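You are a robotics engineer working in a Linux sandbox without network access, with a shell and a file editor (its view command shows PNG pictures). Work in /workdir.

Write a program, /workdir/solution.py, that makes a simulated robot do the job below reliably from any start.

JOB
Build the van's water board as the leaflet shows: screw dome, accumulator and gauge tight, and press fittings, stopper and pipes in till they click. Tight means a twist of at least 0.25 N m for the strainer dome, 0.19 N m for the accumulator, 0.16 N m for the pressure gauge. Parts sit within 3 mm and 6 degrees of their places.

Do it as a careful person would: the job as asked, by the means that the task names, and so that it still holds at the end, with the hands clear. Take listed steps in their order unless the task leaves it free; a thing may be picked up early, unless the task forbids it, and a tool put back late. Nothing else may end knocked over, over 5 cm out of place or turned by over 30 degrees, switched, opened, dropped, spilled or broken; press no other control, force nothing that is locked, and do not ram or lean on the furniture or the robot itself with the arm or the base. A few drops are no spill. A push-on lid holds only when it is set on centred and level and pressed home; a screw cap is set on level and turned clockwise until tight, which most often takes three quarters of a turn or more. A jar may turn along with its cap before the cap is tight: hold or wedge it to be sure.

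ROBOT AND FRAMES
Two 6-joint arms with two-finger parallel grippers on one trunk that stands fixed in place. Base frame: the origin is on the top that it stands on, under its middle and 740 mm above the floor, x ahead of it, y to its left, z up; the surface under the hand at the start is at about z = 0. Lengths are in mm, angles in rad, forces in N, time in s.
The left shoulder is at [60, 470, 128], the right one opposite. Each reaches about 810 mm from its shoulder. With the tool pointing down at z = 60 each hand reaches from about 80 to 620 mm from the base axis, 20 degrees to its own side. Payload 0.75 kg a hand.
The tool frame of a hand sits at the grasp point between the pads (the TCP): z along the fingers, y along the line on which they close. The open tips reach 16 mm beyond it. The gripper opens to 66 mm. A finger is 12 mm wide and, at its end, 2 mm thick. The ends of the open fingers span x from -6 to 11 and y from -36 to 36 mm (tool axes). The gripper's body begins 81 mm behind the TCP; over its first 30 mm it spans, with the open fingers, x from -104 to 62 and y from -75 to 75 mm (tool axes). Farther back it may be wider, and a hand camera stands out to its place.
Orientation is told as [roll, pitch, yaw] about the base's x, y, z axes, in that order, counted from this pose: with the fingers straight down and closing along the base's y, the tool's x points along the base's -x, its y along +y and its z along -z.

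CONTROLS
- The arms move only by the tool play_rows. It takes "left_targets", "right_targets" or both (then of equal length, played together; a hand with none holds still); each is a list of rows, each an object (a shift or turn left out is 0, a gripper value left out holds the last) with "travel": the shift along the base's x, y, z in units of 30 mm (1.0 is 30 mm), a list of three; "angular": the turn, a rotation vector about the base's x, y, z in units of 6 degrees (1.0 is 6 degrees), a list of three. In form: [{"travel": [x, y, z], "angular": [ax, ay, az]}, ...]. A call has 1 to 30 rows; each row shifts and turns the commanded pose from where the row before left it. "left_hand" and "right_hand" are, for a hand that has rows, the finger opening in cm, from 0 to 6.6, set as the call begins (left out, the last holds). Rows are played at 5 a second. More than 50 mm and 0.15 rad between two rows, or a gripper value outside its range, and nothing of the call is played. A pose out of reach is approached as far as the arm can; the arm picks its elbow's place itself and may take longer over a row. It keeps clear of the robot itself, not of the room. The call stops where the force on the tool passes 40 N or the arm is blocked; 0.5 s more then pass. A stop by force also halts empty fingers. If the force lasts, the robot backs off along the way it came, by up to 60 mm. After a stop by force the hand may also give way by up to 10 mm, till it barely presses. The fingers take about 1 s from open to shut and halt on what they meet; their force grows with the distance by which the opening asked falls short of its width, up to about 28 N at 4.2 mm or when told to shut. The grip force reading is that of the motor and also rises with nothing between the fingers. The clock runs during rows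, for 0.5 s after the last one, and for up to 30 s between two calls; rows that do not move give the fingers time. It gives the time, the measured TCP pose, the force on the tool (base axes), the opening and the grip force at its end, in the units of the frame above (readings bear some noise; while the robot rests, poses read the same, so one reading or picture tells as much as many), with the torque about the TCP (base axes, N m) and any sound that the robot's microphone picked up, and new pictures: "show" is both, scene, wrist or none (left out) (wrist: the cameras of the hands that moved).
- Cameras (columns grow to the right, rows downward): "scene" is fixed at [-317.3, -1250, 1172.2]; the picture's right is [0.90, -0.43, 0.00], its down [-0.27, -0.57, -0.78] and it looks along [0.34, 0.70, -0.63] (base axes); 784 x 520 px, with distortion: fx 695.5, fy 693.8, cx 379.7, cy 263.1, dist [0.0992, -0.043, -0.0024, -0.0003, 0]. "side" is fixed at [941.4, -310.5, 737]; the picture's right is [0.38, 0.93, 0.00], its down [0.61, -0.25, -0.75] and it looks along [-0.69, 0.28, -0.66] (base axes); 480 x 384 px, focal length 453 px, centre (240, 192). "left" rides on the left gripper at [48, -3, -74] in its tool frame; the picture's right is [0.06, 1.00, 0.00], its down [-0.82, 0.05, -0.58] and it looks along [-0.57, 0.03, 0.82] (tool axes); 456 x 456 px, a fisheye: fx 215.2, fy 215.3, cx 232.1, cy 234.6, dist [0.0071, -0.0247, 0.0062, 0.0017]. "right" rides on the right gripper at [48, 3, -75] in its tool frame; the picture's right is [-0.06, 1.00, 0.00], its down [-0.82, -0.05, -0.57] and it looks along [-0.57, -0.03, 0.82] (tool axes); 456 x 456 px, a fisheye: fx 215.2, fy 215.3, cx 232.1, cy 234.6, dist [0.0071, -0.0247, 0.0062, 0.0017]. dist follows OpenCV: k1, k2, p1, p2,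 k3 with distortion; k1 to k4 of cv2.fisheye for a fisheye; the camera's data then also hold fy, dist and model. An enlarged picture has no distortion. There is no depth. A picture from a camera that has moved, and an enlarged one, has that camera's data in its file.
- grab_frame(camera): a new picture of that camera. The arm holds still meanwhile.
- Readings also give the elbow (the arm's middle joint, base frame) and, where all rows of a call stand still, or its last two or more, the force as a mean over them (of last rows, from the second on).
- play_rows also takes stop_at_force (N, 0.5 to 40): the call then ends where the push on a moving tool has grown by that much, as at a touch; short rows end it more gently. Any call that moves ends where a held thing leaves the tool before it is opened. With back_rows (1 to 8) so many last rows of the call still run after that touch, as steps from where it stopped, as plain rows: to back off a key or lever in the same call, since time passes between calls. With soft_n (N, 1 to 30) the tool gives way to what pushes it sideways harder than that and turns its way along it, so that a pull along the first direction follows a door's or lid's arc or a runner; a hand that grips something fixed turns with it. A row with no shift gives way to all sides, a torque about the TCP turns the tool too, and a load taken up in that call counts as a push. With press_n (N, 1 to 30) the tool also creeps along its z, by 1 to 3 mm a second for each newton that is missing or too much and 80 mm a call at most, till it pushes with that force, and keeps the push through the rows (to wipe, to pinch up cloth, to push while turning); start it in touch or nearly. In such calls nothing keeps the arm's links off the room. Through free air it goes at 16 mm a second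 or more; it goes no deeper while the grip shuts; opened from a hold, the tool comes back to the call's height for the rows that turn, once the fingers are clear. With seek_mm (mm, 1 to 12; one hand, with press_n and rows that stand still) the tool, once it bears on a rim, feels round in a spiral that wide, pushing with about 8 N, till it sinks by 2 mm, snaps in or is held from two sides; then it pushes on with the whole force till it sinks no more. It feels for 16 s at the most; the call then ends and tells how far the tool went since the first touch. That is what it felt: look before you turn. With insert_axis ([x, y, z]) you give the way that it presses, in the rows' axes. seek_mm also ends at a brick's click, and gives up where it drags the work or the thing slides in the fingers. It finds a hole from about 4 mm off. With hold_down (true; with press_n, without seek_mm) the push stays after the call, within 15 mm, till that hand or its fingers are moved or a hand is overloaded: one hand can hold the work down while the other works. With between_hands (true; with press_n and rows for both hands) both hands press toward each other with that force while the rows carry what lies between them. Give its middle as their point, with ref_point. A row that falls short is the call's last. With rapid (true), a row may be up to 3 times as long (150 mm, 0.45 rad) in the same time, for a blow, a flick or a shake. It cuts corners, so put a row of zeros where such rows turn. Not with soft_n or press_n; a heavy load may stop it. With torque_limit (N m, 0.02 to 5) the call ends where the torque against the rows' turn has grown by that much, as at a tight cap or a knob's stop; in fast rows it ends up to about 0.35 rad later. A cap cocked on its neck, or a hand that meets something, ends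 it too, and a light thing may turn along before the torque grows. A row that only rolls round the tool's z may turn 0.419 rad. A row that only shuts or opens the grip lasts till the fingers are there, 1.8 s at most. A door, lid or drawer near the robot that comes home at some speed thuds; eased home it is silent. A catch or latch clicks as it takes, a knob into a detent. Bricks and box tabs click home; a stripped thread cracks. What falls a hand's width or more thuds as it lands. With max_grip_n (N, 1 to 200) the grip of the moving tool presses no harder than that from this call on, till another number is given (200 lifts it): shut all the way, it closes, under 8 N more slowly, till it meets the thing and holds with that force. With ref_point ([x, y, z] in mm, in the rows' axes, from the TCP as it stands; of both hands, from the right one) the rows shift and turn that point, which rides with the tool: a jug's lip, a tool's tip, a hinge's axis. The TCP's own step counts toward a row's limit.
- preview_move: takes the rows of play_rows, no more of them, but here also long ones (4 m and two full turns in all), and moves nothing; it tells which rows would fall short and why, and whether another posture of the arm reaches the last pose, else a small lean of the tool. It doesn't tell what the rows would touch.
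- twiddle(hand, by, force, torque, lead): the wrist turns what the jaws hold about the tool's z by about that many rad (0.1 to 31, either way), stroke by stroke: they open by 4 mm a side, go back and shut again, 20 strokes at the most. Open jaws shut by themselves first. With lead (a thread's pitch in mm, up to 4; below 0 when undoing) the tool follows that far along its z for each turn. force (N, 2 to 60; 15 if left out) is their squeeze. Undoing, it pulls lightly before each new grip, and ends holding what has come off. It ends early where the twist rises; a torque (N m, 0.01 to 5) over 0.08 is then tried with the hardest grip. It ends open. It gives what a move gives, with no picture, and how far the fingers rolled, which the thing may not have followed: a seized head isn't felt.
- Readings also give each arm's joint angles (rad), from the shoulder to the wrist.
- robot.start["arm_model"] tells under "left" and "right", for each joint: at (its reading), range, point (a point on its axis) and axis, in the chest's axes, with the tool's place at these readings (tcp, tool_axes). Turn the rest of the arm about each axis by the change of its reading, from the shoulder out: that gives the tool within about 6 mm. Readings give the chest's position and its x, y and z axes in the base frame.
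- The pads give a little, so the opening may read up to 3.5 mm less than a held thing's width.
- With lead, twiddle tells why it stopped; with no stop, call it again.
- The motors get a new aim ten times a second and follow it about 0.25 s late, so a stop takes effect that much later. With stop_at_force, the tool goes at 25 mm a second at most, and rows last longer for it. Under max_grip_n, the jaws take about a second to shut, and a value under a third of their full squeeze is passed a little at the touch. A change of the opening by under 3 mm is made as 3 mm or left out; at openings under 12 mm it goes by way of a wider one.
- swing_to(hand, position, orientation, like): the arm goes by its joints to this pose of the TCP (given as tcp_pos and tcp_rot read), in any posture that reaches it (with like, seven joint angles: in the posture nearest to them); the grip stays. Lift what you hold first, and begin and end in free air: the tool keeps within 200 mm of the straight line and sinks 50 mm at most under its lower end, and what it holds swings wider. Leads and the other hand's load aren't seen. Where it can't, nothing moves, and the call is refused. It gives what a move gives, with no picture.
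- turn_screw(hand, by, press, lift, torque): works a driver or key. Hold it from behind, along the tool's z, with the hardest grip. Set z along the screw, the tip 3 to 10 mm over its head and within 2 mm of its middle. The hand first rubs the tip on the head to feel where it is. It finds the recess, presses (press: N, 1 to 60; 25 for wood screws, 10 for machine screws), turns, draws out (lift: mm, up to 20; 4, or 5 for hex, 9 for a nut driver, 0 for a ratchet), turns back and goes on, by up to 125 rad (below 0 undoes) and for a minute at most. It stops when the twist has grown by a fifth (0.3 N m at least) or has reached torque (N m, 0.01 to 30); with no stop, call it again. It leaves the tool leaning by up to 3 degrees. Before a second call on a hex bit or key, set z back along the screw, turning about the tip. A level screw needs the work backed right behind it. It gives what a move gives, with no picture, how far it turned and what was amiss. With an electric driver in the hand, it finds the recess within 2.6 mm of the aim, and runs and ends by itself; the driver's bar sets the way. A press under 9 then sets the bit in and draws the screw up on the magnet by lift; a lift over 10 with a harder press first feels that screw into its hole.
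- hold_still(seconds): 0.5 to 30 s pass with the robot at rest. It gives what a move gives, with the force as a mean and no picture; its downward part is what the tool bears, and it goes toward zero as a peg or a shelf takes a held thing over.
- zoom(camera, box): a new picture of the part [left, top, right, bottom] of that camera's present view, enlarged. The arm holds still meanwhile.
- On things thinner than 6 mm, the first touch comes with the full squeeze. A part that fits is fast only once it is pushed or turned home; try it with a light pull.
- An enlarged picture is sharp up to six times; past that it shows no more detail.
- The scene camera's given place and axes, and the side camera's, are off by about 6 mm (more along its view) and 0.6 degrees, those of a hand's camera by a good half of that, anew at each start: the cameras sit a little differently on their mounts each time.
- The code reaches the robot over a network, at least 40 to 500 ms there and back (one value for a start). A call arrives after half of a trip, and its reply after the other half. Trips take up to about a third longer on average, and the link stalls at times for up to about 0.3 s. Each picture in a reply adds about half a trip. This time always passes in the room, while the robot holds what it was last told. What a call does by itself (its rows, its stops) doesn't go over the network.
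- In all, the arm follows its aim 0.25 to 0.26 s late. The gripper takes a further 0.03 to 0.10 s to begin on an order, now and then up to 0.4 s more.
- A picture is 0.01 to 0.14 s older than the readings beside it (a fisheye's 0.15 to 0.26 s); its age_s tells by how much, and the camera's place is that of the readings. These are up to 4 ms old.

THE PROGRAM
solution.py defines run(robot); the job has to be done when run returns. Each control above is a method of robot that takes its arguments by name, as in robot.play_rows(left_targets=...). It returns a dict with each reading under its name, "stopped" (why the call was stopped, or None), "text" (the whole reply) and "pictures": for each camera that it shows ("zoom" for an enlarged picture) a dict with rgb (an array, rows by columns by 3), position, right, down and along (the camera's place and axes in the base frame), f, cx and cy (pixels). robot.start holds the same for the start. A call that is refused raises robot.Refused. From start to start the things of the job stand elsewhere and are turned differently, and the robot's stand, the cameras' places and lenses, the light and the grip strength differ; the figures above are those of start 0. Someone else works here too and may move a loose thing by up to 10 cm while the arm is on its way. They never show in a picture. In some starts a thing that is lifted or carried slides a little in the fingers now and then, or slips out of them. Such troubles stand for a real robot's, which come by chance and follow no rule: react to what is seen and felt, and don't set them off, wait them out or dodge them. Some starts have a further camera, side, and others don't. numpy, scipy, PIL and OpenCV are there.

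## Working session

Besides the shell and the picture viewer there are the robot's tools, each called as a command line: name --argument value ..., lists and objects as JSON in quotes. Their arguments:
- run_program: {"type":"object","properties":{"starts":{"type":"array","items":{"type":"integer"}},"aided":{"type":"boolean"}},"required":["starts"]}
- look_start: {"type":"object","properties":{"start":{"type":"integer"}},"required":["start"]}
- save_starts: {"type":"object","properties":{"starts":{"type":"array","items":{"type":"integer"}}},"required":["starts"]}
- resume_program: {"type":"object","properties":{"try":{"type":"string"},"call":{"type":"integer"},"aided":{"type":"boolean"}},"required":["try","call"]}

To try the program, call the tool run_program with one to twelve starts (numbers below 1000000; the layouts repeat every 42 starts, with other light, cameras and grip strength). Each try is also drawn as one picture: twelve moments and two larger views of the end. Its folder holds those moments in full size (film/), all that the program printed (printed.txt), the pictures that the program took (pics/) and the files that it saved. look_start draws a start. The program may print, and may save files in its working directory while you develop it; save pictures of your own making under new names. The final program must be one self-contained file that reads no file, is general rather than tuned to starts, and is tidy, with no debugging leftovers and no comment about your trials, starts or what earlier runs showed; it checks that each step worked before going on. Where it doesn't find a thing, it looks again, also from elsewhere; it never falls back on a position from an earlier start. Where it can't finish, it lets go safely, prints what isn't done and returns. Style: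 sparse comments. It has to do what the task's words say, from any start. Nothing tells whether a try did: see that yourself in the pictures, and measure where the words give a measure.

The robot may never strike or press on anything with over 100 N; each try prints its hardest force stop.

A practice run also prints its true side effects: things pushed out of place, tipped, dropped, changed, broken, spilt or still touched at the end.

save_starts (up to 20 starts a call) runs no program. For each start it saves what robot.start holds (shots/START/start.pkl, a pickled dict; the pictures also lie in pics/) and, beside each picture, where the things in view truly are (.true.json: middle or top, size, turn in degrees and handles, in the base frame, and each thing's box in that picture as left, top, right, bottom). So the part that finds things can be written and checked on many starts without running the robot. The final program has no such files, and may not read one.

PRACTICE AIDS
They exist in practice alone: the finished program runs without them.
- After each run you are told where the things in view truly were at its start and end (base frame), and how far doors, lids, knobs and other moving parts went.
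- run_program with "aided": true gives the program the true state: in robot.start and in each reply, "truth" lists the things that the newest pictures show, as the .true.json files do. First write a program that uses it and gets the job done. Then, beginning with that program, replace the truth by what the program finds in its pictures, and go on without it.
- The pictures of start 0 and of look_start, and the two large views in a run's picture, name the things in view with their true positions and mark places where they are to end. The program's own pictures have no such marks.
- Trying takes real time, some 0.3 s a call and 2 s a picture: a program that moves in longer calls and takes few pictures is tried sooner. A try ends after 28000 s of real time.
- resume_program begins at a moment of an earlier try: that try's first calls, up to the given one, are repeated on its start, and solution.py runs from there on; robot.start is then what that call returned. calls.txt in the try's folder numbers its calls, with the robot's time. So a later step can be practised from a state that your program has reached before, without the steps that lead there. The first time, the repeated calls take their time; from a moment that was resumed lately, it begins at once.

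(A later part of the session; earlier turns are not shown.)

```bash
cd /workdir; cat > tmp/show.sh <<'E'
#!/bin/bash
# show.sh run pattern : compact log from the first line matching pattern
sed -n "/$2/,\$p" /workdir/runs/$1/dbg.txt | sed -E 's/array//g; s/np.float64//g; s/[(),'"'"']//g; s/ +/ /g; s/\[ /[/g; s/ \]/]/g; s/0\.([0-9][0-9])/.\1/g; s/the commanded pose is now the measured one//' | cut -c1-${3:-330}
E
chmod +x tmp/show.sh; tmp/show.sh 012_start39 PLAN
```

```text
PLAN green fitting 4.501099585003886 right -70.0 47.0 -9.0
 #15 t31.0 r 1 {right_hand: 4.2} [488.1 -252.9 223.6] tilt 10.4 F [-7.9 -4. -4.5] M [.02 -.02 .12] w 42.0 0.0 
 look9 r .85 [0.3 -0.4 -0.]
 track .8378378378378378 [.95 .11 -.56 0. -0. .01]
 #19 t37.1 r 4 [469.9 -453.9 41.3] tilt 20.2 F [1.4 1.1 3.1] M [-.09 .06 -0.1] w 42.0 0.2 
 #20 t38.2 r 3 [467.5 -454.1 39.2] tilt 20.4 F [3.8 1.9 1.4] M [-.06 .08 -.05] w 42.0 0.0 
 #21 t39.4 r 3 [467. -455. 39.] tilt 20.5 F [3.3 0.9 1.] M [-.06 -.14 -.06] w 42.0 0.0 
 #22 t40.5 r 3 [466.6 -455. 39.1] tilt 20.6 F [6.6 0.5 -0.5] M [.02 .05 -.06] w 42.0 0.1 
 #23 t41.7 r 3 [466.8 -455. 39.9] tilt 20.5 F [4.4 0.4 -0.9] M [.04 -.07 -.04] w 42.0 0.0 
 #24 t43.2 r 5 [463.3 -458.8 25.7] tilt 20.1 F [1.5 0.4 1.9] M [.08 .13 0.] w 42.0 0.0 
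 #25 t44.4 r 3 [462.2 -461.2 21.6] tilt 20.3 F [-0.4 0.2 1.7] M [.07 0. .08] w 42.0 0.0 
 #26 t45.6 r 3 [461.5 -461.9 19.8] tilt 20.3 F [-2.7 1.2 2.5] M [-.07 -0.1 -.02] w 42.0 0.0 
 #27 t46.7 r 3 [461.5 -462.3 19.8] tilt 20.3 F [-4.2 -0.2 0.9] M [-.05 -.06 .05] w 42.0 0.0 
 #28 t47.9 r 3 [460. -462.6 18.3] tilt 21.0 F [-7.8 -1.2 1.] M [.06 -.09 -.03] w 42.0 0.1 
 #29 t50.2 r 7 {max_grip_n: 200 right_hand: 0.0} [460.6 -462.5 18.1] tilt 20.9 F [-4.6 -0.6 1.2] M [.01 .02 -.13] w 22.4 32.4 
 look10 r .78 [0.1 -0.5 0.2]
 hold .57 [.06 .67 1.37 -.22 .38 -.48] [.34 .32 .24]
 #33 t52.4 r 5 [458.1 -464. 44.9] tilt 22.0 F [-0.5 -0.4 -5.] M [-.08 -.12 -.05] w 22.4 32.7 tip [426.8 -500.3 38.4] [.66 .76] 
 look11 r .72 [0.1 0.2 0.2]
 hold .64 [.07 .01 -.09 -.01 .03 -.05] [.28 .25 .23]
 #35 t59.2 r 30 [432.4 -114. 169.] tilt 56.4 F [1.8 2.7 1.7] M [.06 .08 -.19] w 22.4 32.7 tip [454.9 -80.2 142.7] [-.37 -.79] 
 #36 t62.8 r 15 [295.3 34.2 131.] tilt 70.1 F [1.3 -1.6 1.4] M [.05 0. .09] w 22.4 32.9 tip [303.5 35.2 83.3] [-.03 .01] 
 #37 t63.9 r 3 [288.3 34.7 120.5] tilt 68.8 F [0.7 4.6 0.3] M [-.06 -.04 -.11] w 22.4 32.5 tip [295.4 35.7 72.7] [-0. .01] 
 #38 t65.1 r 3 [287.7 34.7 118.7] tilt 68.6 F [0.7 6.9 -1.3] M [-.12 .02 -.08] w 22.4 33.2 tip [294.7 35.6 70.8] [-0. .02] 
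 #39 t66.2 r 3 [287.7 34.7 118.7] tilt 68.6 F [1.8 4.2 -2.9] M [-.07 -.05 0.1] w 22.4 32.9 tip [294.7 35.7 70.8] [-0. .01] 
 #40 t67.4 r 3 [287.5 34.6 122.3] tilt 68.8 F [1.1 7.6 -2.5] M [-.09 -.07 .14] w 22.4 33.2 tip [294.4 36.5 74.4] [0. -0.] 
 look12 r .87 [1.5 0.3 -0.6]
 hold .76 [-.05 -.03 -.07 .03 .31 0.1] [.21 0.2 .24]
 #42 t74.2 l 30 [336.8 56.5 126.6] tilt 48.0 F [-11.2 9.6 -1.2] M [.06 -.11 .12] w 66.0 0.1 
 #43 t74.9 l 1 [336.8 56.5 126.6] tilt 48.0 F [-10.6 9. -0.7] M [.13 -.08 .15] w 66.0 0.0 
 look13 l .95 [0.1 0.2 -0.1]
 hold .79 [-.18 -.32 -.37 .03 .05 .06] [.19 .15 .12]
 #45 t76.7 r 5 [288.5 34.4 120.2] tilt 68.8 F [-0.4 0. 1.1] M [-.05 -.03 -.08] w 22.4 33.0 tip [294.8 37.1 72.3] [-0. -.02] 
 #46 t77.9 r 3 [287.1 35.4 113.9] tilt 68.4 F [0.5 -0.8 2.4] M [-.02 0. -.12] w 22.4 33.0 tip [293. 37.6 66.] [0. -.01] 
 #47 t79.0 r 3 [287.2 35.5 113.2] tilt 68.4 F [0.5 2.1 1.6] M [0.1 .08 -.14] w 22.4 32.8 tip [293.2 37.6 65.3] [0. -.01] 
 #48 t80.2 r 3 [287.2 33.1 108.6] tilt 68.3 F [-1.1 2.5 2.] M [.01 .01 -.13] w 22.4 33.8 tip [293.4 34.5 60.7] [-0. .01] 
 #49 t81.3 r 3 [287.7 32.1 109.2] tilt 68.5 F [0.1 -5.3 0.6] M [.05 .05 .09] w 22.4 33.6 tip [294. 33.4 61.3] [-0. .01] 
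 look14 l .93 [-0.2 -0. -0.1]
 look15 r .84 [0.2 -0.1 0.2]
 hold .73 [-.01 .19 .33 -.01 -0.3 .08] [.19 .16 .16]
 #52 t82.9 r 3 [287.4 33.3 104.5] tilt 68.2 F [-0.5 -8.2 2.2] M [-.09 .05 -.11] w 22.4 33.3 tip [293.8 34.2 56.4] [.01 .01] 
 #53 t84.1 r 3 [287.7 33.9 104.9] tilt 68.5 F [-1.7 -7.6 2.8] M [-.06 .13 .05] w 22.4 33.2 tip [294.2 35.2 56.8] [0. 0.] 
 #54 t85.2 r 3 [288.1 35.3 105.8] tilt 69.0 F [0.5 -5.7 2.1] M [-.09 .12 .01] w 22.4 32.8 tip [295. 36.9 57.8] [-.01 -0.] 
 #55 t86.4 r 3 [287.3 35.4 106.] tilt 69.1 F [0.7 -1.6 1.7] M [-.06 .01 .15] w 22.4 32.4 tip [294.2 37.5 58.] [-0. -.01] 
 #56 t87.5 r 3 [287. 34.3 104.5] tilt 68.6 F [0.4 -2.1 1.5] M [.11 -.02 .12] w 22.4 32.8 tip [293.5 36. 56.4] [0. -0.] 
CHECKPOINT 56
 #59 t89.2 r 3 [287. 34.3 104.5] tilt 68.6 F [1.2 -1.5 1.8] M [-.01 .03 .04] w 22.4 33.5 tip [293.5 36. 56.4] [0. -0.] 
 #60 t90.3 r 3 [287. 34.2 103.] tilt 68.5 F [0.8 -1.1 2.7] M [-.05 0.1 0.] w 22.4 33.2 tip [293.5 35.8 54.9] [0. -0.] 
 #61 t91.5 r 3 [287.1 34.5 100.5] tilt 68.6 F [0.4 -2.3 2.7] M [-.09 .03 -.01] w 22.4 32.8 tip [293.7 36. 52.5] [0. -0.] 
 #62 t92.6 r 3 [287.1 34.7 99.4] tilt 68.7 F [-0.1 -0.5 2.3] M [-0.1 .04 -.03] w 22.4 32.9 tip [293.8 36.4 51.4] [0. -0.] 
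 #63 t93.8 r 3 [287.2 34.8 96.2] tilt 68.6 F [-0.2 -1.9 3.] M [-.11 -.02 -.11] w 22.4 33.3 tip [293.8 36.2 48.1] [0. 0.] 
 #64 t94.9 r 3 [287.3 35. 94.6] tilt 68.6 F [-0.8 -1.4 2.8] M [-.09 -.03 -0.1] w 22.4 33.1 tip [293.9 36.4 46.5] [0. 0.] 
 #65 t96.1 r 3 [287.1 35.3 92.1] tilt 68.6 F [-0.9 -2. 2.9] M [-.11 -.04 -.12] w 22.4 32.8 tip [293.7 36.8 44.1] [0. 0.] 
 #66 t97.2 r 3 [287.2 35.5 91.4] tilt 68.6 F [1. -1.5 2.2] M [-0.1 .03 -0.1] w 22.4 32.8 tip [293.8 37. 43.3] [0. -0.] 
 #67 t98.4 r 3 [287.2 35.4 90.] tilt 68.7 F [-0.1 0.7 3.] M [-0.1 .02 -.08] w 22.4 33.0 tip [293.9 37.1 41.9] [0. -0.] 
 #68 t99.5 r 3 [287.2 34.9 87.6] tilt 68.7 F [-0.4 2.1 2.8] M [-.11 -.02 -.12] w 22.4 33.5 tip [293.9 36.6 39.6] [0. -0.] 
 #69 t100.7 r 3 [287.1 35.2 86.] tilt 68.7 F [-1.4 1.1 3.7] M [-.09 .03 -.01] w 22.4 33.2 tip [293.8 36.9 37.9] [0. -0.] 
 #70 t101.9 r 3 [287.4 35.3 85.9] tilt 68.9 F [-1. -1.4 6.1] M [-.12 .15 0.] w 22.4 32.6 tip [294.2 37.2 37.9] [-0. -.01] 
 #73 t104.7 r 4 {right_hand: 4.2} [287.5 34.7 85.7] tilt 68.9 F [0.9 -2.8 0.4] M [0.1 .01 .02] w 42.5 0.1 tip [294.3 36.3 37.7] [-0. -0.] 
 #74 t106.6 r 7 [246.9 26.5 90.7] tilt 68.7 F [0.3 8.8 -4.5] M [0. 0. .15] w 42.5 0.0 
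 look16 l .94 [-0.2 -0.2 -0.2]
 look17 r .82 [-0.4 -0.4 -0.4]
 placed .8107344632768362 [294.2 36.34 38.24] [-0. -0. 1.]
CHECKPOINT 78
TOP [-6.1676770569697315 -5.961465849166053]
 #79 t112.6 r 23 [362.8 -478.6 335.1] tilt 8.6 F [0.1 -0.5 -2.6] M [-.06 .05 .06] w 42.5 0.1 
 #80 t113.8 l 1 {left_hand: 3.6} [336.7 55.4 125.8] tilt 47.9 F [2. -0.4 0.7] M [-.02 .05 -.07] w 36.1 0.0 
 #81 t117.9 l 18 [296.3 36.1 137.5] tilt 1.4 F [-1.4 5.4 0.4] M [-.05 .05 -.07] w 36.1 0.1 
 #82 t119.3 l 4 [294.6 37.2 107.4] tilt 1.1 F [6.2 -12.1 0.8] M [.05 -.02 -.11] w 36.1 0.0 
 #83 t120.4 l 3 [293. 37.2 113.5] tilt 0.7 F [1.9 -4.5 -1.7] M [.06 .05 -.09] w 36.1 0.0 
 #84 t121.6 l 3 [293.3 36.6 115.4] tilt 0.4 F [1.2 0. -4.] M [-.04 -.07 -.07] w 36.1 0.1 
 #85 t122.7 l 3 [293.8 35.8 117.1] tilt 0.1 F [0.9 -1. -4.8] M [-.04 -.09 -.08] w 36.1 0.0 
 look18 l .92 [0.1 0.1 0.3]
 #87 t124.0 l 3 [293.8 35.7 119.4] tilt 0.1 F [2.5 -3.9 -2.6] M [.05 -.05 -.02] w 36.1 0.0 
 #88 t125.2 l 3 [293.8 35.7 119.4] tilt 0.1 F [2.8 -4.5 -1.4] M [.05 -.02 .02] w 36.1 0.1 
 #89 t126.4 l 3 [294.3 34.9 120.3] tilt 0.6 F [5.3 -11.2 1.2] M [.06 -.04 -.03] w 36.1 0.1 
 #90 t127.5 l 3 [292.9 37.5 120.3] tilt 0.0 F [0.4 -1.6 -1.8] M [-.07 -.03 -.01] w 36.1 0.0 
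 #91 t129.3 l 6 [294.6 34.3 102.6] tilt 1.3 F [0.5 -1.1 2.4] M [.11 0. .09] w 36.1 0.0 
 #92 t130.4 l 3 [292.4 36.3 91.5] tilt 0.5 F [-2.4 2.8 0.6] M [-.11 -.01 .05] w 36.1 0.0 
 #93 t131.6 l 3 [292.2 36.7 88.9] tilt 0.2 F [-4.4 6.2 0.5] M [-.09 -.02 .06] w 36.1 0.1 
 #94 t132.7 l 3 [293.9 37.4 88.3] tilt 0.4 F [-5.2 9.8 -1.2] M [-.12 -.01 .12] w 36.1 0.1 
 #95 t133.9 l 3 [294.1 37.1 90.4] tilt 0.4 F [-6.2 9.5 -1.9] M [-0.1 0. .07] w 36.1 0.2 
 #96 t136.2 l 7 {left_hand: 0.0} [294.3 36.7 89.9] tilt 0.4 F [-3.7 4.8 0.3] M [.08 .02 -.03] w 23.1 33.1 
 #97 t138.8 l 10 {press_n: 28} [294.8 34.9 85.1] tilt 1.7 F [-5.9 9.9 28.] M [.42 0.1 -.02] w 22.9 33.0 heard: snap
 #100 t140.0 l 4 {left_hand: 3.6} [294. 32.6 71.4] tilt 1.2 F [-0.2 -1.6 0.8] M [.05 .01 -0.1] w 32.8 0.0 tip [293.4 34.2 23.3] [-0. -.01] stopped in row 1 left hand: the force on the tool passed its limit at 40 N the readings are from after the stop;  stops so far: 1 the hardest at 40 N stopped in row 1 left hand: the force on 
 #101 t142.0 l 7 [293.2 34.4 106.] tilt 0.2 F [-1.5 -0.4 -4.8] M [-.05 -.09 .02] w 29.7 0.1 stops so far: 1 the hardest at 40 N
 look19 l .90 [-0.1 -0.2 -0.5]
 look20 r .95 [0.1 -0.1 0.2]
 placed .2801724137931034 [294.53 35.25 23.44] [-.01 .02 1.]
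PLAN green pipe 1.5483543458756095 right 10.0 54.0 0.0
 #106 t147.0 l 16 [367.7 523.9 348.4] tilt 14.2 F [5.7 0. 4.4] M [.02 -.06 .09] w 29.7 0.1 stops so far: 1 the hardest at 40 N
 #107 t148.0 r 1 {right_hand: 3.0} [362.6 -478.1 338.9] tilt 9.3 F [0.6 1.2 1.4] M [-.07 .04 0.] w 30.4 0.1 stops so far: 1 the hardest at 40 N
 #108 t150.9 r 12 [383.3 -379.3 112.] tilt 9.9 F [1.7 0.4 2.5] M [-.09 0.1 -.06] w 30.4 0.1 stops so far: 1 the hardest at 40 N
 #109 t152.1 r 3 [382.8 -375.8 109.3] tilt 9.6 F [1.1 -0.8 2.5] M [.06 .09 .01] w 30.4 0.1 stops so far: 1 the hardest at 40 N
 look21 r .66 [0.6 -0.5 0.1]
 track .9145299145299145 [.04 .23 -.36 0. 0. 0.]
 #111 t153.6 r 4 [380.6 -374.7 84.2] tilt 9.7 F [0.2 -0.5 1.6] M [.01 .11 -.02] w 30.4 0.2 stops so far: 1 the hardest at 40 N
 #112 t154.8 r 3 [381.4 -372.7 83.4] tilt 9.4 F [1.5 -0.8 1.7] M [.05 .09 .08] w 30.4 0.0 stops so far: 1 the hardest at 40 N
 #113 t155.9 r 3 [381.4 -372.7 83.4] tilt 9.4 F [0.8 0.5 0.5] M [0.1 -.11 .05] w 30.4 0.2 stops so far: 1 the hardest at 40 N
 #114 t157.1 r 3 [381.5 -372.8 82.8] tilt 9.4 F [5. 0. 1.3] M [-.07 .12 .03] w 30.4 0.1 stops so far: 1 the hardest at 40 N
 #115 t158.2 r 3 [381.1 -372.8 82.9] tilt 9.4 F [3. 0.5 -0.8] M [-.05 -.11 .06] w 30.4 0.1 stops so far: 1 the hardest at 40 N
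 #116 t159.8 r 5 [381.3 -370.2 68.1] tilt 9.2 F [0.8 -0.1 3.5] M [-.05 .07 .01] w 30.4 0.0 stops so far: 1 the hardest at 40 N
 #117 t160.9 r 3 [379.8 -369.2 64.5] tilt 9.3 F [1.2 -0.5 3.2] M [-.01 .04 -.01] w 30.4 0.0 stops so far: 1 the hardest at 40 N
 #118 t162.1 r 3 [379.2 -369.3 62.5] tilt 9.3 F [1.1 0.5 2.6] M [.04 .09 -.03] w 30.4 0.0 stops so far: 1 the hardest at 40 N
 #119 t164.4 r 7 {max_grip_n: 200 right_hand: 0.0} [379.1 -368.7 62.6] tilt 9.5 F [0.2 0.1 5.1] M [-.08 0. .01] w 10.3 33.4 stops so far: 1 the hardest at 40 N
 look22 r .57 [-0.2 0. 0.]
 hold .44 [.36 .75 -.04 -.39 .14 .08] [1.18 1.9 1.38]
 #123 t166.6 r 5 [374.3 -369.5 88.7] tilt 10.1 F [-0.2 -0.1 -4.6] M [.06 -.05 .06] w 10.3 33.1 tip [373.7 -371.8 35.1] [.02 .01] stops so far: 1 the hardest at 40 N
 look23 r .59 [0.1 0.3 0.1]
 hold .42 [-.26 -1.16 1.64 .87 -0.5 -.16] [.45 .67 1.23]
 #125 t171.1 r 19 [298.9 36.2 174.9] tilt 7.4 F [-4.5 -11.5 -3.7] M [.01 -.01 0.1] w 10.3 33.2 tip [298.5 32.2 119.9] [-.01 .05] stops so far: 1 the hardest at 40 N
 #126 t172.2 r 3 [296.8 41.2 161.9] tilt 8.4 F [5. 15.3 2.8] M [-0.1 -.02 .06] w 10.3 33.3 tip [295.9 38.7 106.7] [0. .02] stops so far: 1 the hardest at 40 N
 #127 t173.4 r 3 [294.5 38.2 170.3] tilt 9.5 F [6.6 13.9 2.8] M [-.09 -.05 .09] w 10.3 32.9 tip [293.9 36.8 115.2] [-0. 0.] stops so far: 1 the hardest at 40 N
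 #128 t174.6 r 3 [294.2 37.5 169.6] tilt 9.2 F [1.7 5.7 0.5] M [.06 -.08 .06] w 10.3 32.9 tip [293.4 35.9 114.5] [-0. .01] stops so far: 1 the hardest at 40 N
 #129 t175.7 r 3 [294.7 37. 172.5] tilt 9.6 F [6.2 13.1 3.] M [-.11 0. -.14] w 10.3 33.1 tip [293.7 35.9 117.3] [0. -0.] stops so far: 1 the hardest at 40 N
 look24 r .93 [-0.1 -0.1 0.6]
 hold .54 [.77 .26 3.81 -.25 1.41 .05] [.44 .67 .65]
 #131 t180.1 l 18 [344.5 147.2 214.8] tilt 47.5 F [1. -0.1 3.5] M [.07 .06 -.01] w 29.7 0.1 stops so far: 1 the hardest at 40 N
 look25 l .93 [-0.3 0.5 -0.6]
 hold .67 [.71 1.17 .18 -.04 .75 -.11] [.35 .56 .58]
 #133 t181.8 r 5 [297.7 34.2 159.8] tilt 11.9 F [6.7 11.8 2.2] M [-.11 0. .03] w 10.3 33.1 tip [296.7 34.8 100.4] [-0. -0.] stops so far: 1 the hardest at 40 N
 #134 t183.0 r 3 [296.8 34.8 158.9] tilt 11.9 F [7. 11. 1.9] M [-0.1 .02 .09] w 10.3 33.0 tip [295.9 35.5 99.5] [-0. -0.] stops so far: 1 the hardest at 40 N
 #135 t184.1 r 3 [293.2 33.4 159.4] tilt 11.3 F [1.4 0. -1.7] M [.06 .05 .13] w 10.3 33.0 tip [291.9 33.5 100.] [0. .01] stops so far: 1 the hardest at 40 N
 #136 t185.3 r 3 [293.6 34.3 159.6] tilt 11.5 F [-1.4 -3.2 -3.] M [-.12 0. -.01] w 10.3 32.7 tip [292.5 34.7 100.2] [0. 0.] stops so far: 1 the hardest at 40 N
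 #137 t186.4 r 3 [294.8 36.8 160.8] tilt 12.3 F [0.2 -0.2 -0.9] M [-0.1 -.02 0.] w 10.3 33.1 tip [294. 37.9 101.4] [-0. -.01] stops so far: 1 the hardest at 40 N
CHECKPOINT 137
 #138 t193.3 r 10 {press_n: 28 seek_mm: 4 insert_axis: [0 0 -1]} [295.4 36.8 139.3] tilt 16.5 F [0. 0. 0.8] M [.24 -.13 -.01] w 10.3 33.0 tip [296.3 41.9 80.1] [-.03 -.08] stopped in row 10 right hand: it sank and bears again or is held from two sides;  the right tool went since the first touch: [0.2 -0.8 -16.8] heard: snap stop
 #141 t195.4 r 4 {right_hand: 3.0} [295.4 36.8 139.3] tilt 16.5 F [-2.2 -3.8 -1.5] M [.05 -.04 -.01] w 30.4 0.0 tip [296.3 41.9 80.1] [-.03 -.08] stops so far: 1 the hardest at 40 N
 #142 t197.4 r 7 [290.1 25.4 171.5] tilt 15.2 F [0.4 -0.7 -4.5] M [.09 -.01 .05] w 30.4 0.0 stops so far: 1 the hardest at 40 N
 look26 l .92 [-0.4 -0.3 0.3]
 look27 r .92 [-0.2 -0. -0.7]
 placed 0.9 [294.23 36.51 78.89] [0. -0. 1.]
```

```bash
cd /workdir; wc -l src/*.py tmp/x_*.py; cat build.sh; cat src/10_base.py src/20_shapes.py
```

```text
  100 src/10_base.py
  195 src/20_shapes.py
  217 src/30_view.py
  110 src/40_world.py
  154 src/50_find.py
  229 src/60_arm.py
  134 src/70_cell.py
   87 src/75_plan.py
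   93 tmp/x_exp.py
   36 tmp/x_log.py
   21 tmp/x_survey.py
 1376 total
#!/bin/bash
# usage: build.sh [extra files appended]
cd /workdir
cat src/[0-9]*.py "$@" > solution.py
python -m py_compile solution.py && rm -rf __pycache__
"""Builds the van's water board. Lengths in mm, angles in rad; the world frame is that of the kit board."""
import copy
import itertools

import cv2
import numpy as np
from scipy.optimize import least_squares
from scipy.spatial import ConvexHull
from scipy.spatial.transform import Rotation

# ---------------------------------------------------------------- geometry

X, Y, Z = np.eye(3)


def unit(v):
    v = np.asarray(v, float)
    return v / (np.linalg.norm(v, axis=-1, keepdims=True) + 1e-12)


def norm(v):
    return np.linalg.norm(v, axis=-1)


def angle(a, b):
    return np.arccos(np.clip(np.sum(unit(a) * unit(b), -1), -1, 1))


def rot(v):
    v = np.array(v, float)
    return Rotation.from_rotvec(v.reshape(-1, 3)).as_matrix().reshape(v.shape + (3,))


def rotvec(R):
    return Rotation.from_matrix(R.reshape(-1, 3, 3)).as_rotvec().reshape(R.shape[:-1])


def grid(*axes):
    return np.stack(np.meshgrid(*axes, indexing="ij"), -1).reshape(-1, len(axes)).astype(float)


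def compass(n):
    return np.arange(n) * 2 * np.pi / n


def spin(axis, a):
    """Rotation matrices about one coordinate axis (0, 1 or 2)."""
    a = np.asarray(a, float)
    i, j = (axis + 1) % 3, (axis + 2) % 3
    R = np.zeros(a.shape + (3, 3))
    R[..., axis, axis] = 1
    R[..., i, i] = R[..., j, j] = np.cos(a)
    R[..., j, i] = np.sin(a)
    R[..., i, j] = -np.sin(a)
    return R


def between(a, b):
    """The shortest rotation that takes direction a to direction b."""
    axis = np.cross(a, b)
    if norm(axis) < 1e-9:
        axis = np.cross(a, X if abs(unit(a)[0]) < 0.9 else Y)
    return rot(unit(axis) * angle(a, b))


def pose(R, p):
    R, p = np.asarray(R, float), np.asarray(p, float)
    T = np.zeros(np.broadcast_shapes(R.shape[:-2], p.shape[:-1]) + (4, 4))
    T[..., :3, :3], T[..., :3, 3], T[..., 3, 3] = R, p, 1
    return T


def at(p, axis=Z):
    return pose(between(Z, np.asarray(axis, float)), p)


def shifted(T, d):
    return pose(T[..., :3, :3], T[..., :3, 3] + d)


def nudged(T, d):
    """T shifted by d[:3] and turned about its own origin by the rotation vector d[3:]."""
    return pose(rot(d[..., 3:]) @ T[..., :3, :3], T[..., :3, 3] + d[..., :3])


def gap(A, B):
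    """The nudge that takes pose B to pose A."""
    turn = A[..., :3, :3] @ np.swapaxes(B[..., :3, :3], -1, -2)
    return np.concatenate([A[..., :3, 3] - B[..., :3, 3], rotvec(turn)], -1)


def inv(T):
    return np.linalg.inv(T)


def apply(T, P):
    return np.asarray(P, float) @ np.swapaxes(T[..., :3, :3], -1, -2) + (
        T[:3, 3] if T.ndim == 2 else T[..., None, :3, 3])


# ---------------------------------------------------------------- shapes

def lit(colour, normal_z):
    return np.asarray(colour, float) * np.maximum(0.55 + 0.45 * np.asarray(normal_z), 0.42)[..., None]


def segment(a, b, step=1.0):
    n = max(int(norm(b - a) / step), 1)
    t = (np.arange(n)[:, None] + 0.5) / n
    return a + t * (b - a), np.tile((b - a) / n, (n, 1))


class Solid:
    """A shape with its pose T. Its skin is (points, normals, colours, areas) in its own frame."""
    opacity = 1.0

    def placed(self, T):
        other = copy.copy(self)
        other.T = T
        return other

    @property
    def centre(self):
        return apply(self.T, self.middle)

    @property
    def axis(self):
        return self.T[:3, 2]


class Hull(Solid):
    """A convex polyhedron. Holes are (x, y, radius) in its top; blur is how unsharp its edges are, in mm."""

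    def __init__(self, points, colour, holes=(), blur=0.0, T=None):
        self.points = np.asarray(points, float)
        self.colour, self.holes, self.blur = colour, holes, blur
        self.T = np.eye(4) if T is None else T
        planes = ConvexHull(self.points).equations
        self.planes = planes[np.unique(planes.round(4), axis=0, return_index=True)[1]]
        on = np.abs(self.points @ self.planes[:, :3].T + self.planes[:, 3]) < 1e-3
        lines = [segment(self.points[i], self.points[j])
                 for i, j in itertools.combinations(range(len(on)), 2) if (on[i] & on[j]).sum() > 1]
        self.lines = [np.concatenate(part) for part in zip(*lines)]
        self.middle = self.points.mean(0)
        self.reach = norm(self.points - self.middle).max()

    def edges(self, eye):
        return self.lines

    def cast(self, eye, rays):
        speed = rays @ self.planes[:, :3].T
        t = -(self.planes[:, :3] @ eye + self.planes[:, 3]) / np.where(np.abs(speed) < 1e-12, 1e-12, speed)
        entry = np.where(speed < -1e-12, t, -np.inf)
        face, depth = entry.argmax(1), entry.max(1)
        hit = (depth > 0) & (depth < np.where(speed < -1e-12, np.inf, t).min(1))
        spot = eye + rays * np.where(hit, depth, 0)[:, None]
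        for x, y, radius in self.holes:
            hit &= np.hypot(spot[:, 0] - x, spot[:, 1] - y) > radius
        return np.where(hit, depth, np.inf), self.planes[face, :3], np.tile(self.colour, (len(rays), 1))

    def distance(self, P):
        return (P @ self.planes[:, :3].T + self.planes[:, 3]).max(-1)

    def skin(self, step):
        span = np.arange(-self.reach, self.reach, step)
        points, normals = [], []
        for plane in self.planes:
            foot = self.middle - plane[:3] * (plane[:3] @ self.middle + plane[3])
            face = apply(at(foot, plane[:3]), grid(span, span, [0]))
            points.append(face[self.distance(face) < 1e-3])
            normals.append(np.tile(plane[:3], (len(points[-1]), 1)))
        points = np.concatenate(points)
        return points, np.concatenate(normals), np.tile(self.colour, (len(points), 1)), np.full(len(points), step ** 2)


class Box(Hull):
    def __init__(self, xs, ys, zs, colour, **more):
        super().__init__(list(itertools.product(xs, ys, zs)), colour, **more)
        self.half = np.ptp(self.points, axis=0) / 2

    def distance(self, P):
        beyond = np.abs(P - self.middle) - self.half
        distance = norm(np.maximum(beyond, 0)) + np.minimum(beyond.max(-1), 0)
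        for x, y, radius in self.holes:
            distance = np.maximum(distance, radius - np.hypot(P[..., 0] - x, P[..., 1] - y))
        return distance


class Lathe(Solid):
    """A body turned about its z. The profile lists (radius, z, colour of the face that ends there),
    and runs outward along the underside, up the outside and inward over the top."""

    def __init__(self, profile, T=None, blur=0.0):
        self.r, self.z = np.array([p[:2] for p in profile], float).T
        self.colours = np.array([p[2] for p in profile[1:]], float)
        self.T, self.blur = T, blur
        self.normals = unit(np.c_[np.diff(self.z), -np.diff(self.r)])
        self.middle = Z * (self.z.min() + self.z.max()) / 2
        self.reach = np.hypot(self.r, self.z - self.middle[2]).max()
        self.radius, self.length = self.r.max(), self.z.max()
        self.points = grid((-self.radius, self.radius), (-self.radius, self.radius), (self.z.min(), self.length))

    def edges(self, eye):
        lines = []
        for r, z in zip(self.r, self.z):
            if r > 0:
                n = int(12 * r) + 8
                a = compass(n)
                lines.append((np.c_[r * np.cos(a), r * np.sin(a), np.full(n, z)],
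                              np.c_[-np.sin(a), np.cos(a), np.zeros(n)] * 2 * np.pi * r / n))
        for r0, z0, r1, z1 in zip(self.r, self.z, self.r[1:], self.z[1:]):
            if z0 != z1:
                c = (r0 - (r1 - r0) / (z1 - z0) * (z0 - eye[2])) / (np.hypot(eye[0], eye[1]) + 1e-9)
                for sign in (1, -1) if abs(c) < 1 else ():
                    out = spin(2, np.arctan2(eye[1], eye[0]) + sign * np.arccos(c)) @ X
                    lines.append(segment(out * r0 + Z * z0, out * r1 + Z * z1, 0.5))
        return [np.concatenate(part) for part in zip(*lines)]

    def cast(self, eye, rays):
        nr, nz = self.normals.T
        level = nr * self.r[:-1] + nz * self.z[:-1] - nz * eye[2]
        rise = rays[:, 2:] * nz
        a = nr ** 2 * (rays[:, :2] ** 2).sum(1)[:, None] - rise ** 2
        b = nr ** 2 * (rays[:, :2] @ eye[:2])[:, None] + level * rise
        c = nr ** 2 * (eye[:2] @ eye[:2]) - level ** 2
        root = np.where(nr == 0, 0, b * b - a * c)
        a = np.where(np.abs(a) < 1e-12, 1e-12, a)
        length = np.hypot(np.diff(self.r), np.diff(self.z))
        depths = np.full(a.shape, np.inf)
        for sign in (1, -1):
            t = (sign * np.sqrt(np.maximum(root, 0)) - b) / a
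            dr = np.hypot(eye[0] + t * rays[:, :1], eye[1] + t * rays[:, 1:2]) - self.r[:-1]
            dz = eye[2] + t * rays[:, 2:] - self.z[:-1]
            along = dz * nr - dr * nz
            hit = (root >= 0) & (t > 0) & (along >= 0) & (along <= length) & (np.abs(dr * nr + dz * nz) < 1e-3)
            depths = np.minimum(depths, np.where(hit, t, np.inf))
        face, depth = depths.argmin(1), depths.min(1)
        out = unit(eye[:2] + rays[:, :2] * np.minimum(depth, 1e6)[:, None])
        return depth, np.c_[out * nr[face, None], nz[face]], self.colours[face]

    def distance(self, P):
        dr = np.hypot(P[..., :1], P[..., 1:2]) - self.r[:-1]
        dz = P[..., 2:] - self.z[:-1]
        er, ez = np.diff(self.r), np.diff(self.z)
        t = np.clip((dr * er + dz * ez) / (er ** 2 + ez ** 2), 0, 1)
        crossings = ((dz > 0) != (dz > ez)) & (dr < dz * er / np.where(ez == 0, 1, ez))
        return np.hypot(dr - t * er, dz - t * ez).min(-1) * np.where(crossings.sum(-1) % 2, -1, 1)

    def skin(self, step, rims=False):
        rings = []
        for k, (nr, nz) in enumerate(self.normals):
            ends = np.array([self.r[k:k + 2], self.z[k:k + 2]]).T
            spots, widths = segment(*ends, step)
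            for r, z in np.r_[spots[:-1] + widths[:-1] / 2, ends[1:]] if rims else spots:
                a = compass(int(2 * np.pi * r / step) + 3) + len(rings)
                c, s, one = np.cos(a), np.sin(a), np.ones(len(a))
                rings.append((np.c_[r * c, r * s, z * one], np.c_[nr * c, nr * s, nz * one],
                              np.outer(one, self.colours[k]), one * 2 * np.pi * r * norm(widths[0]) / len(a)))
        return [np.concatenate(part) for part in zip(*rings)]


def nearest(solids, P, cap):
    """The distance from each point to the nearest solid, as far as it is under cap."""
    flat = P.reshape(-1, 3)
    x, y, z = np.ascontiguousarray(flat.T)
    distance = np.full(len(flat), float(cap))
    lowest, highest = np.array([(v.min(), v.max()) for v in (x, y, z)]).T
    for solid in solids:
        corners = apply(solid.T, solid.points)
        low, high = corners.min(0) - cap, corners.max(0) + cap
        if (low < highest).all() and (high > lowest).all():
            near = np.flatnonzero((z < high[2]) & (z > low[2]) & (x > low[0]) & (x < high[0])
                                  & (y > low[1]) & (y < high[1]))
            local = (flat[near] - solid.T[:3, 3]) @ solid.T[:3, :3]
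            distance[near] = np.minimum(distance[near], solid.distance(local))
    return distance.reshape(P.shape[:-1])


def cast(solids, eye, rays):
    """Depth, colour and index of the solid that each ray meets first."""
    depth, colour, owner = np.full(len(rays), np.inf), np.zeros((len(rays), 3)), np.full(len(rays), -1)
    for k, solid in sorted(enumerate(solids), key=lambda item: -item[1].opacity):
        to_middle = solid.centre - eye
        ahead = np.maximum(rays @ to_middle, 0)
        near = np.flatnonzero(to_middle @ to_middle - ahead ** 2 <= solid.reach ** 2)
        if len(near):
            R = solid.T[:3, :3]
            d, normal, paint = solid.cast((eye - solid.T[:3, 3]) @ R, rays[near] @ R)
            first = d < depth[near]
            near = near[first]
            depth[near], owner[near] = d[first], k
            colour[near] += solid.opacity * (lit(paint[first], normal[first] @ R[2]) - colour[near])
    return depth, colour, owner
```

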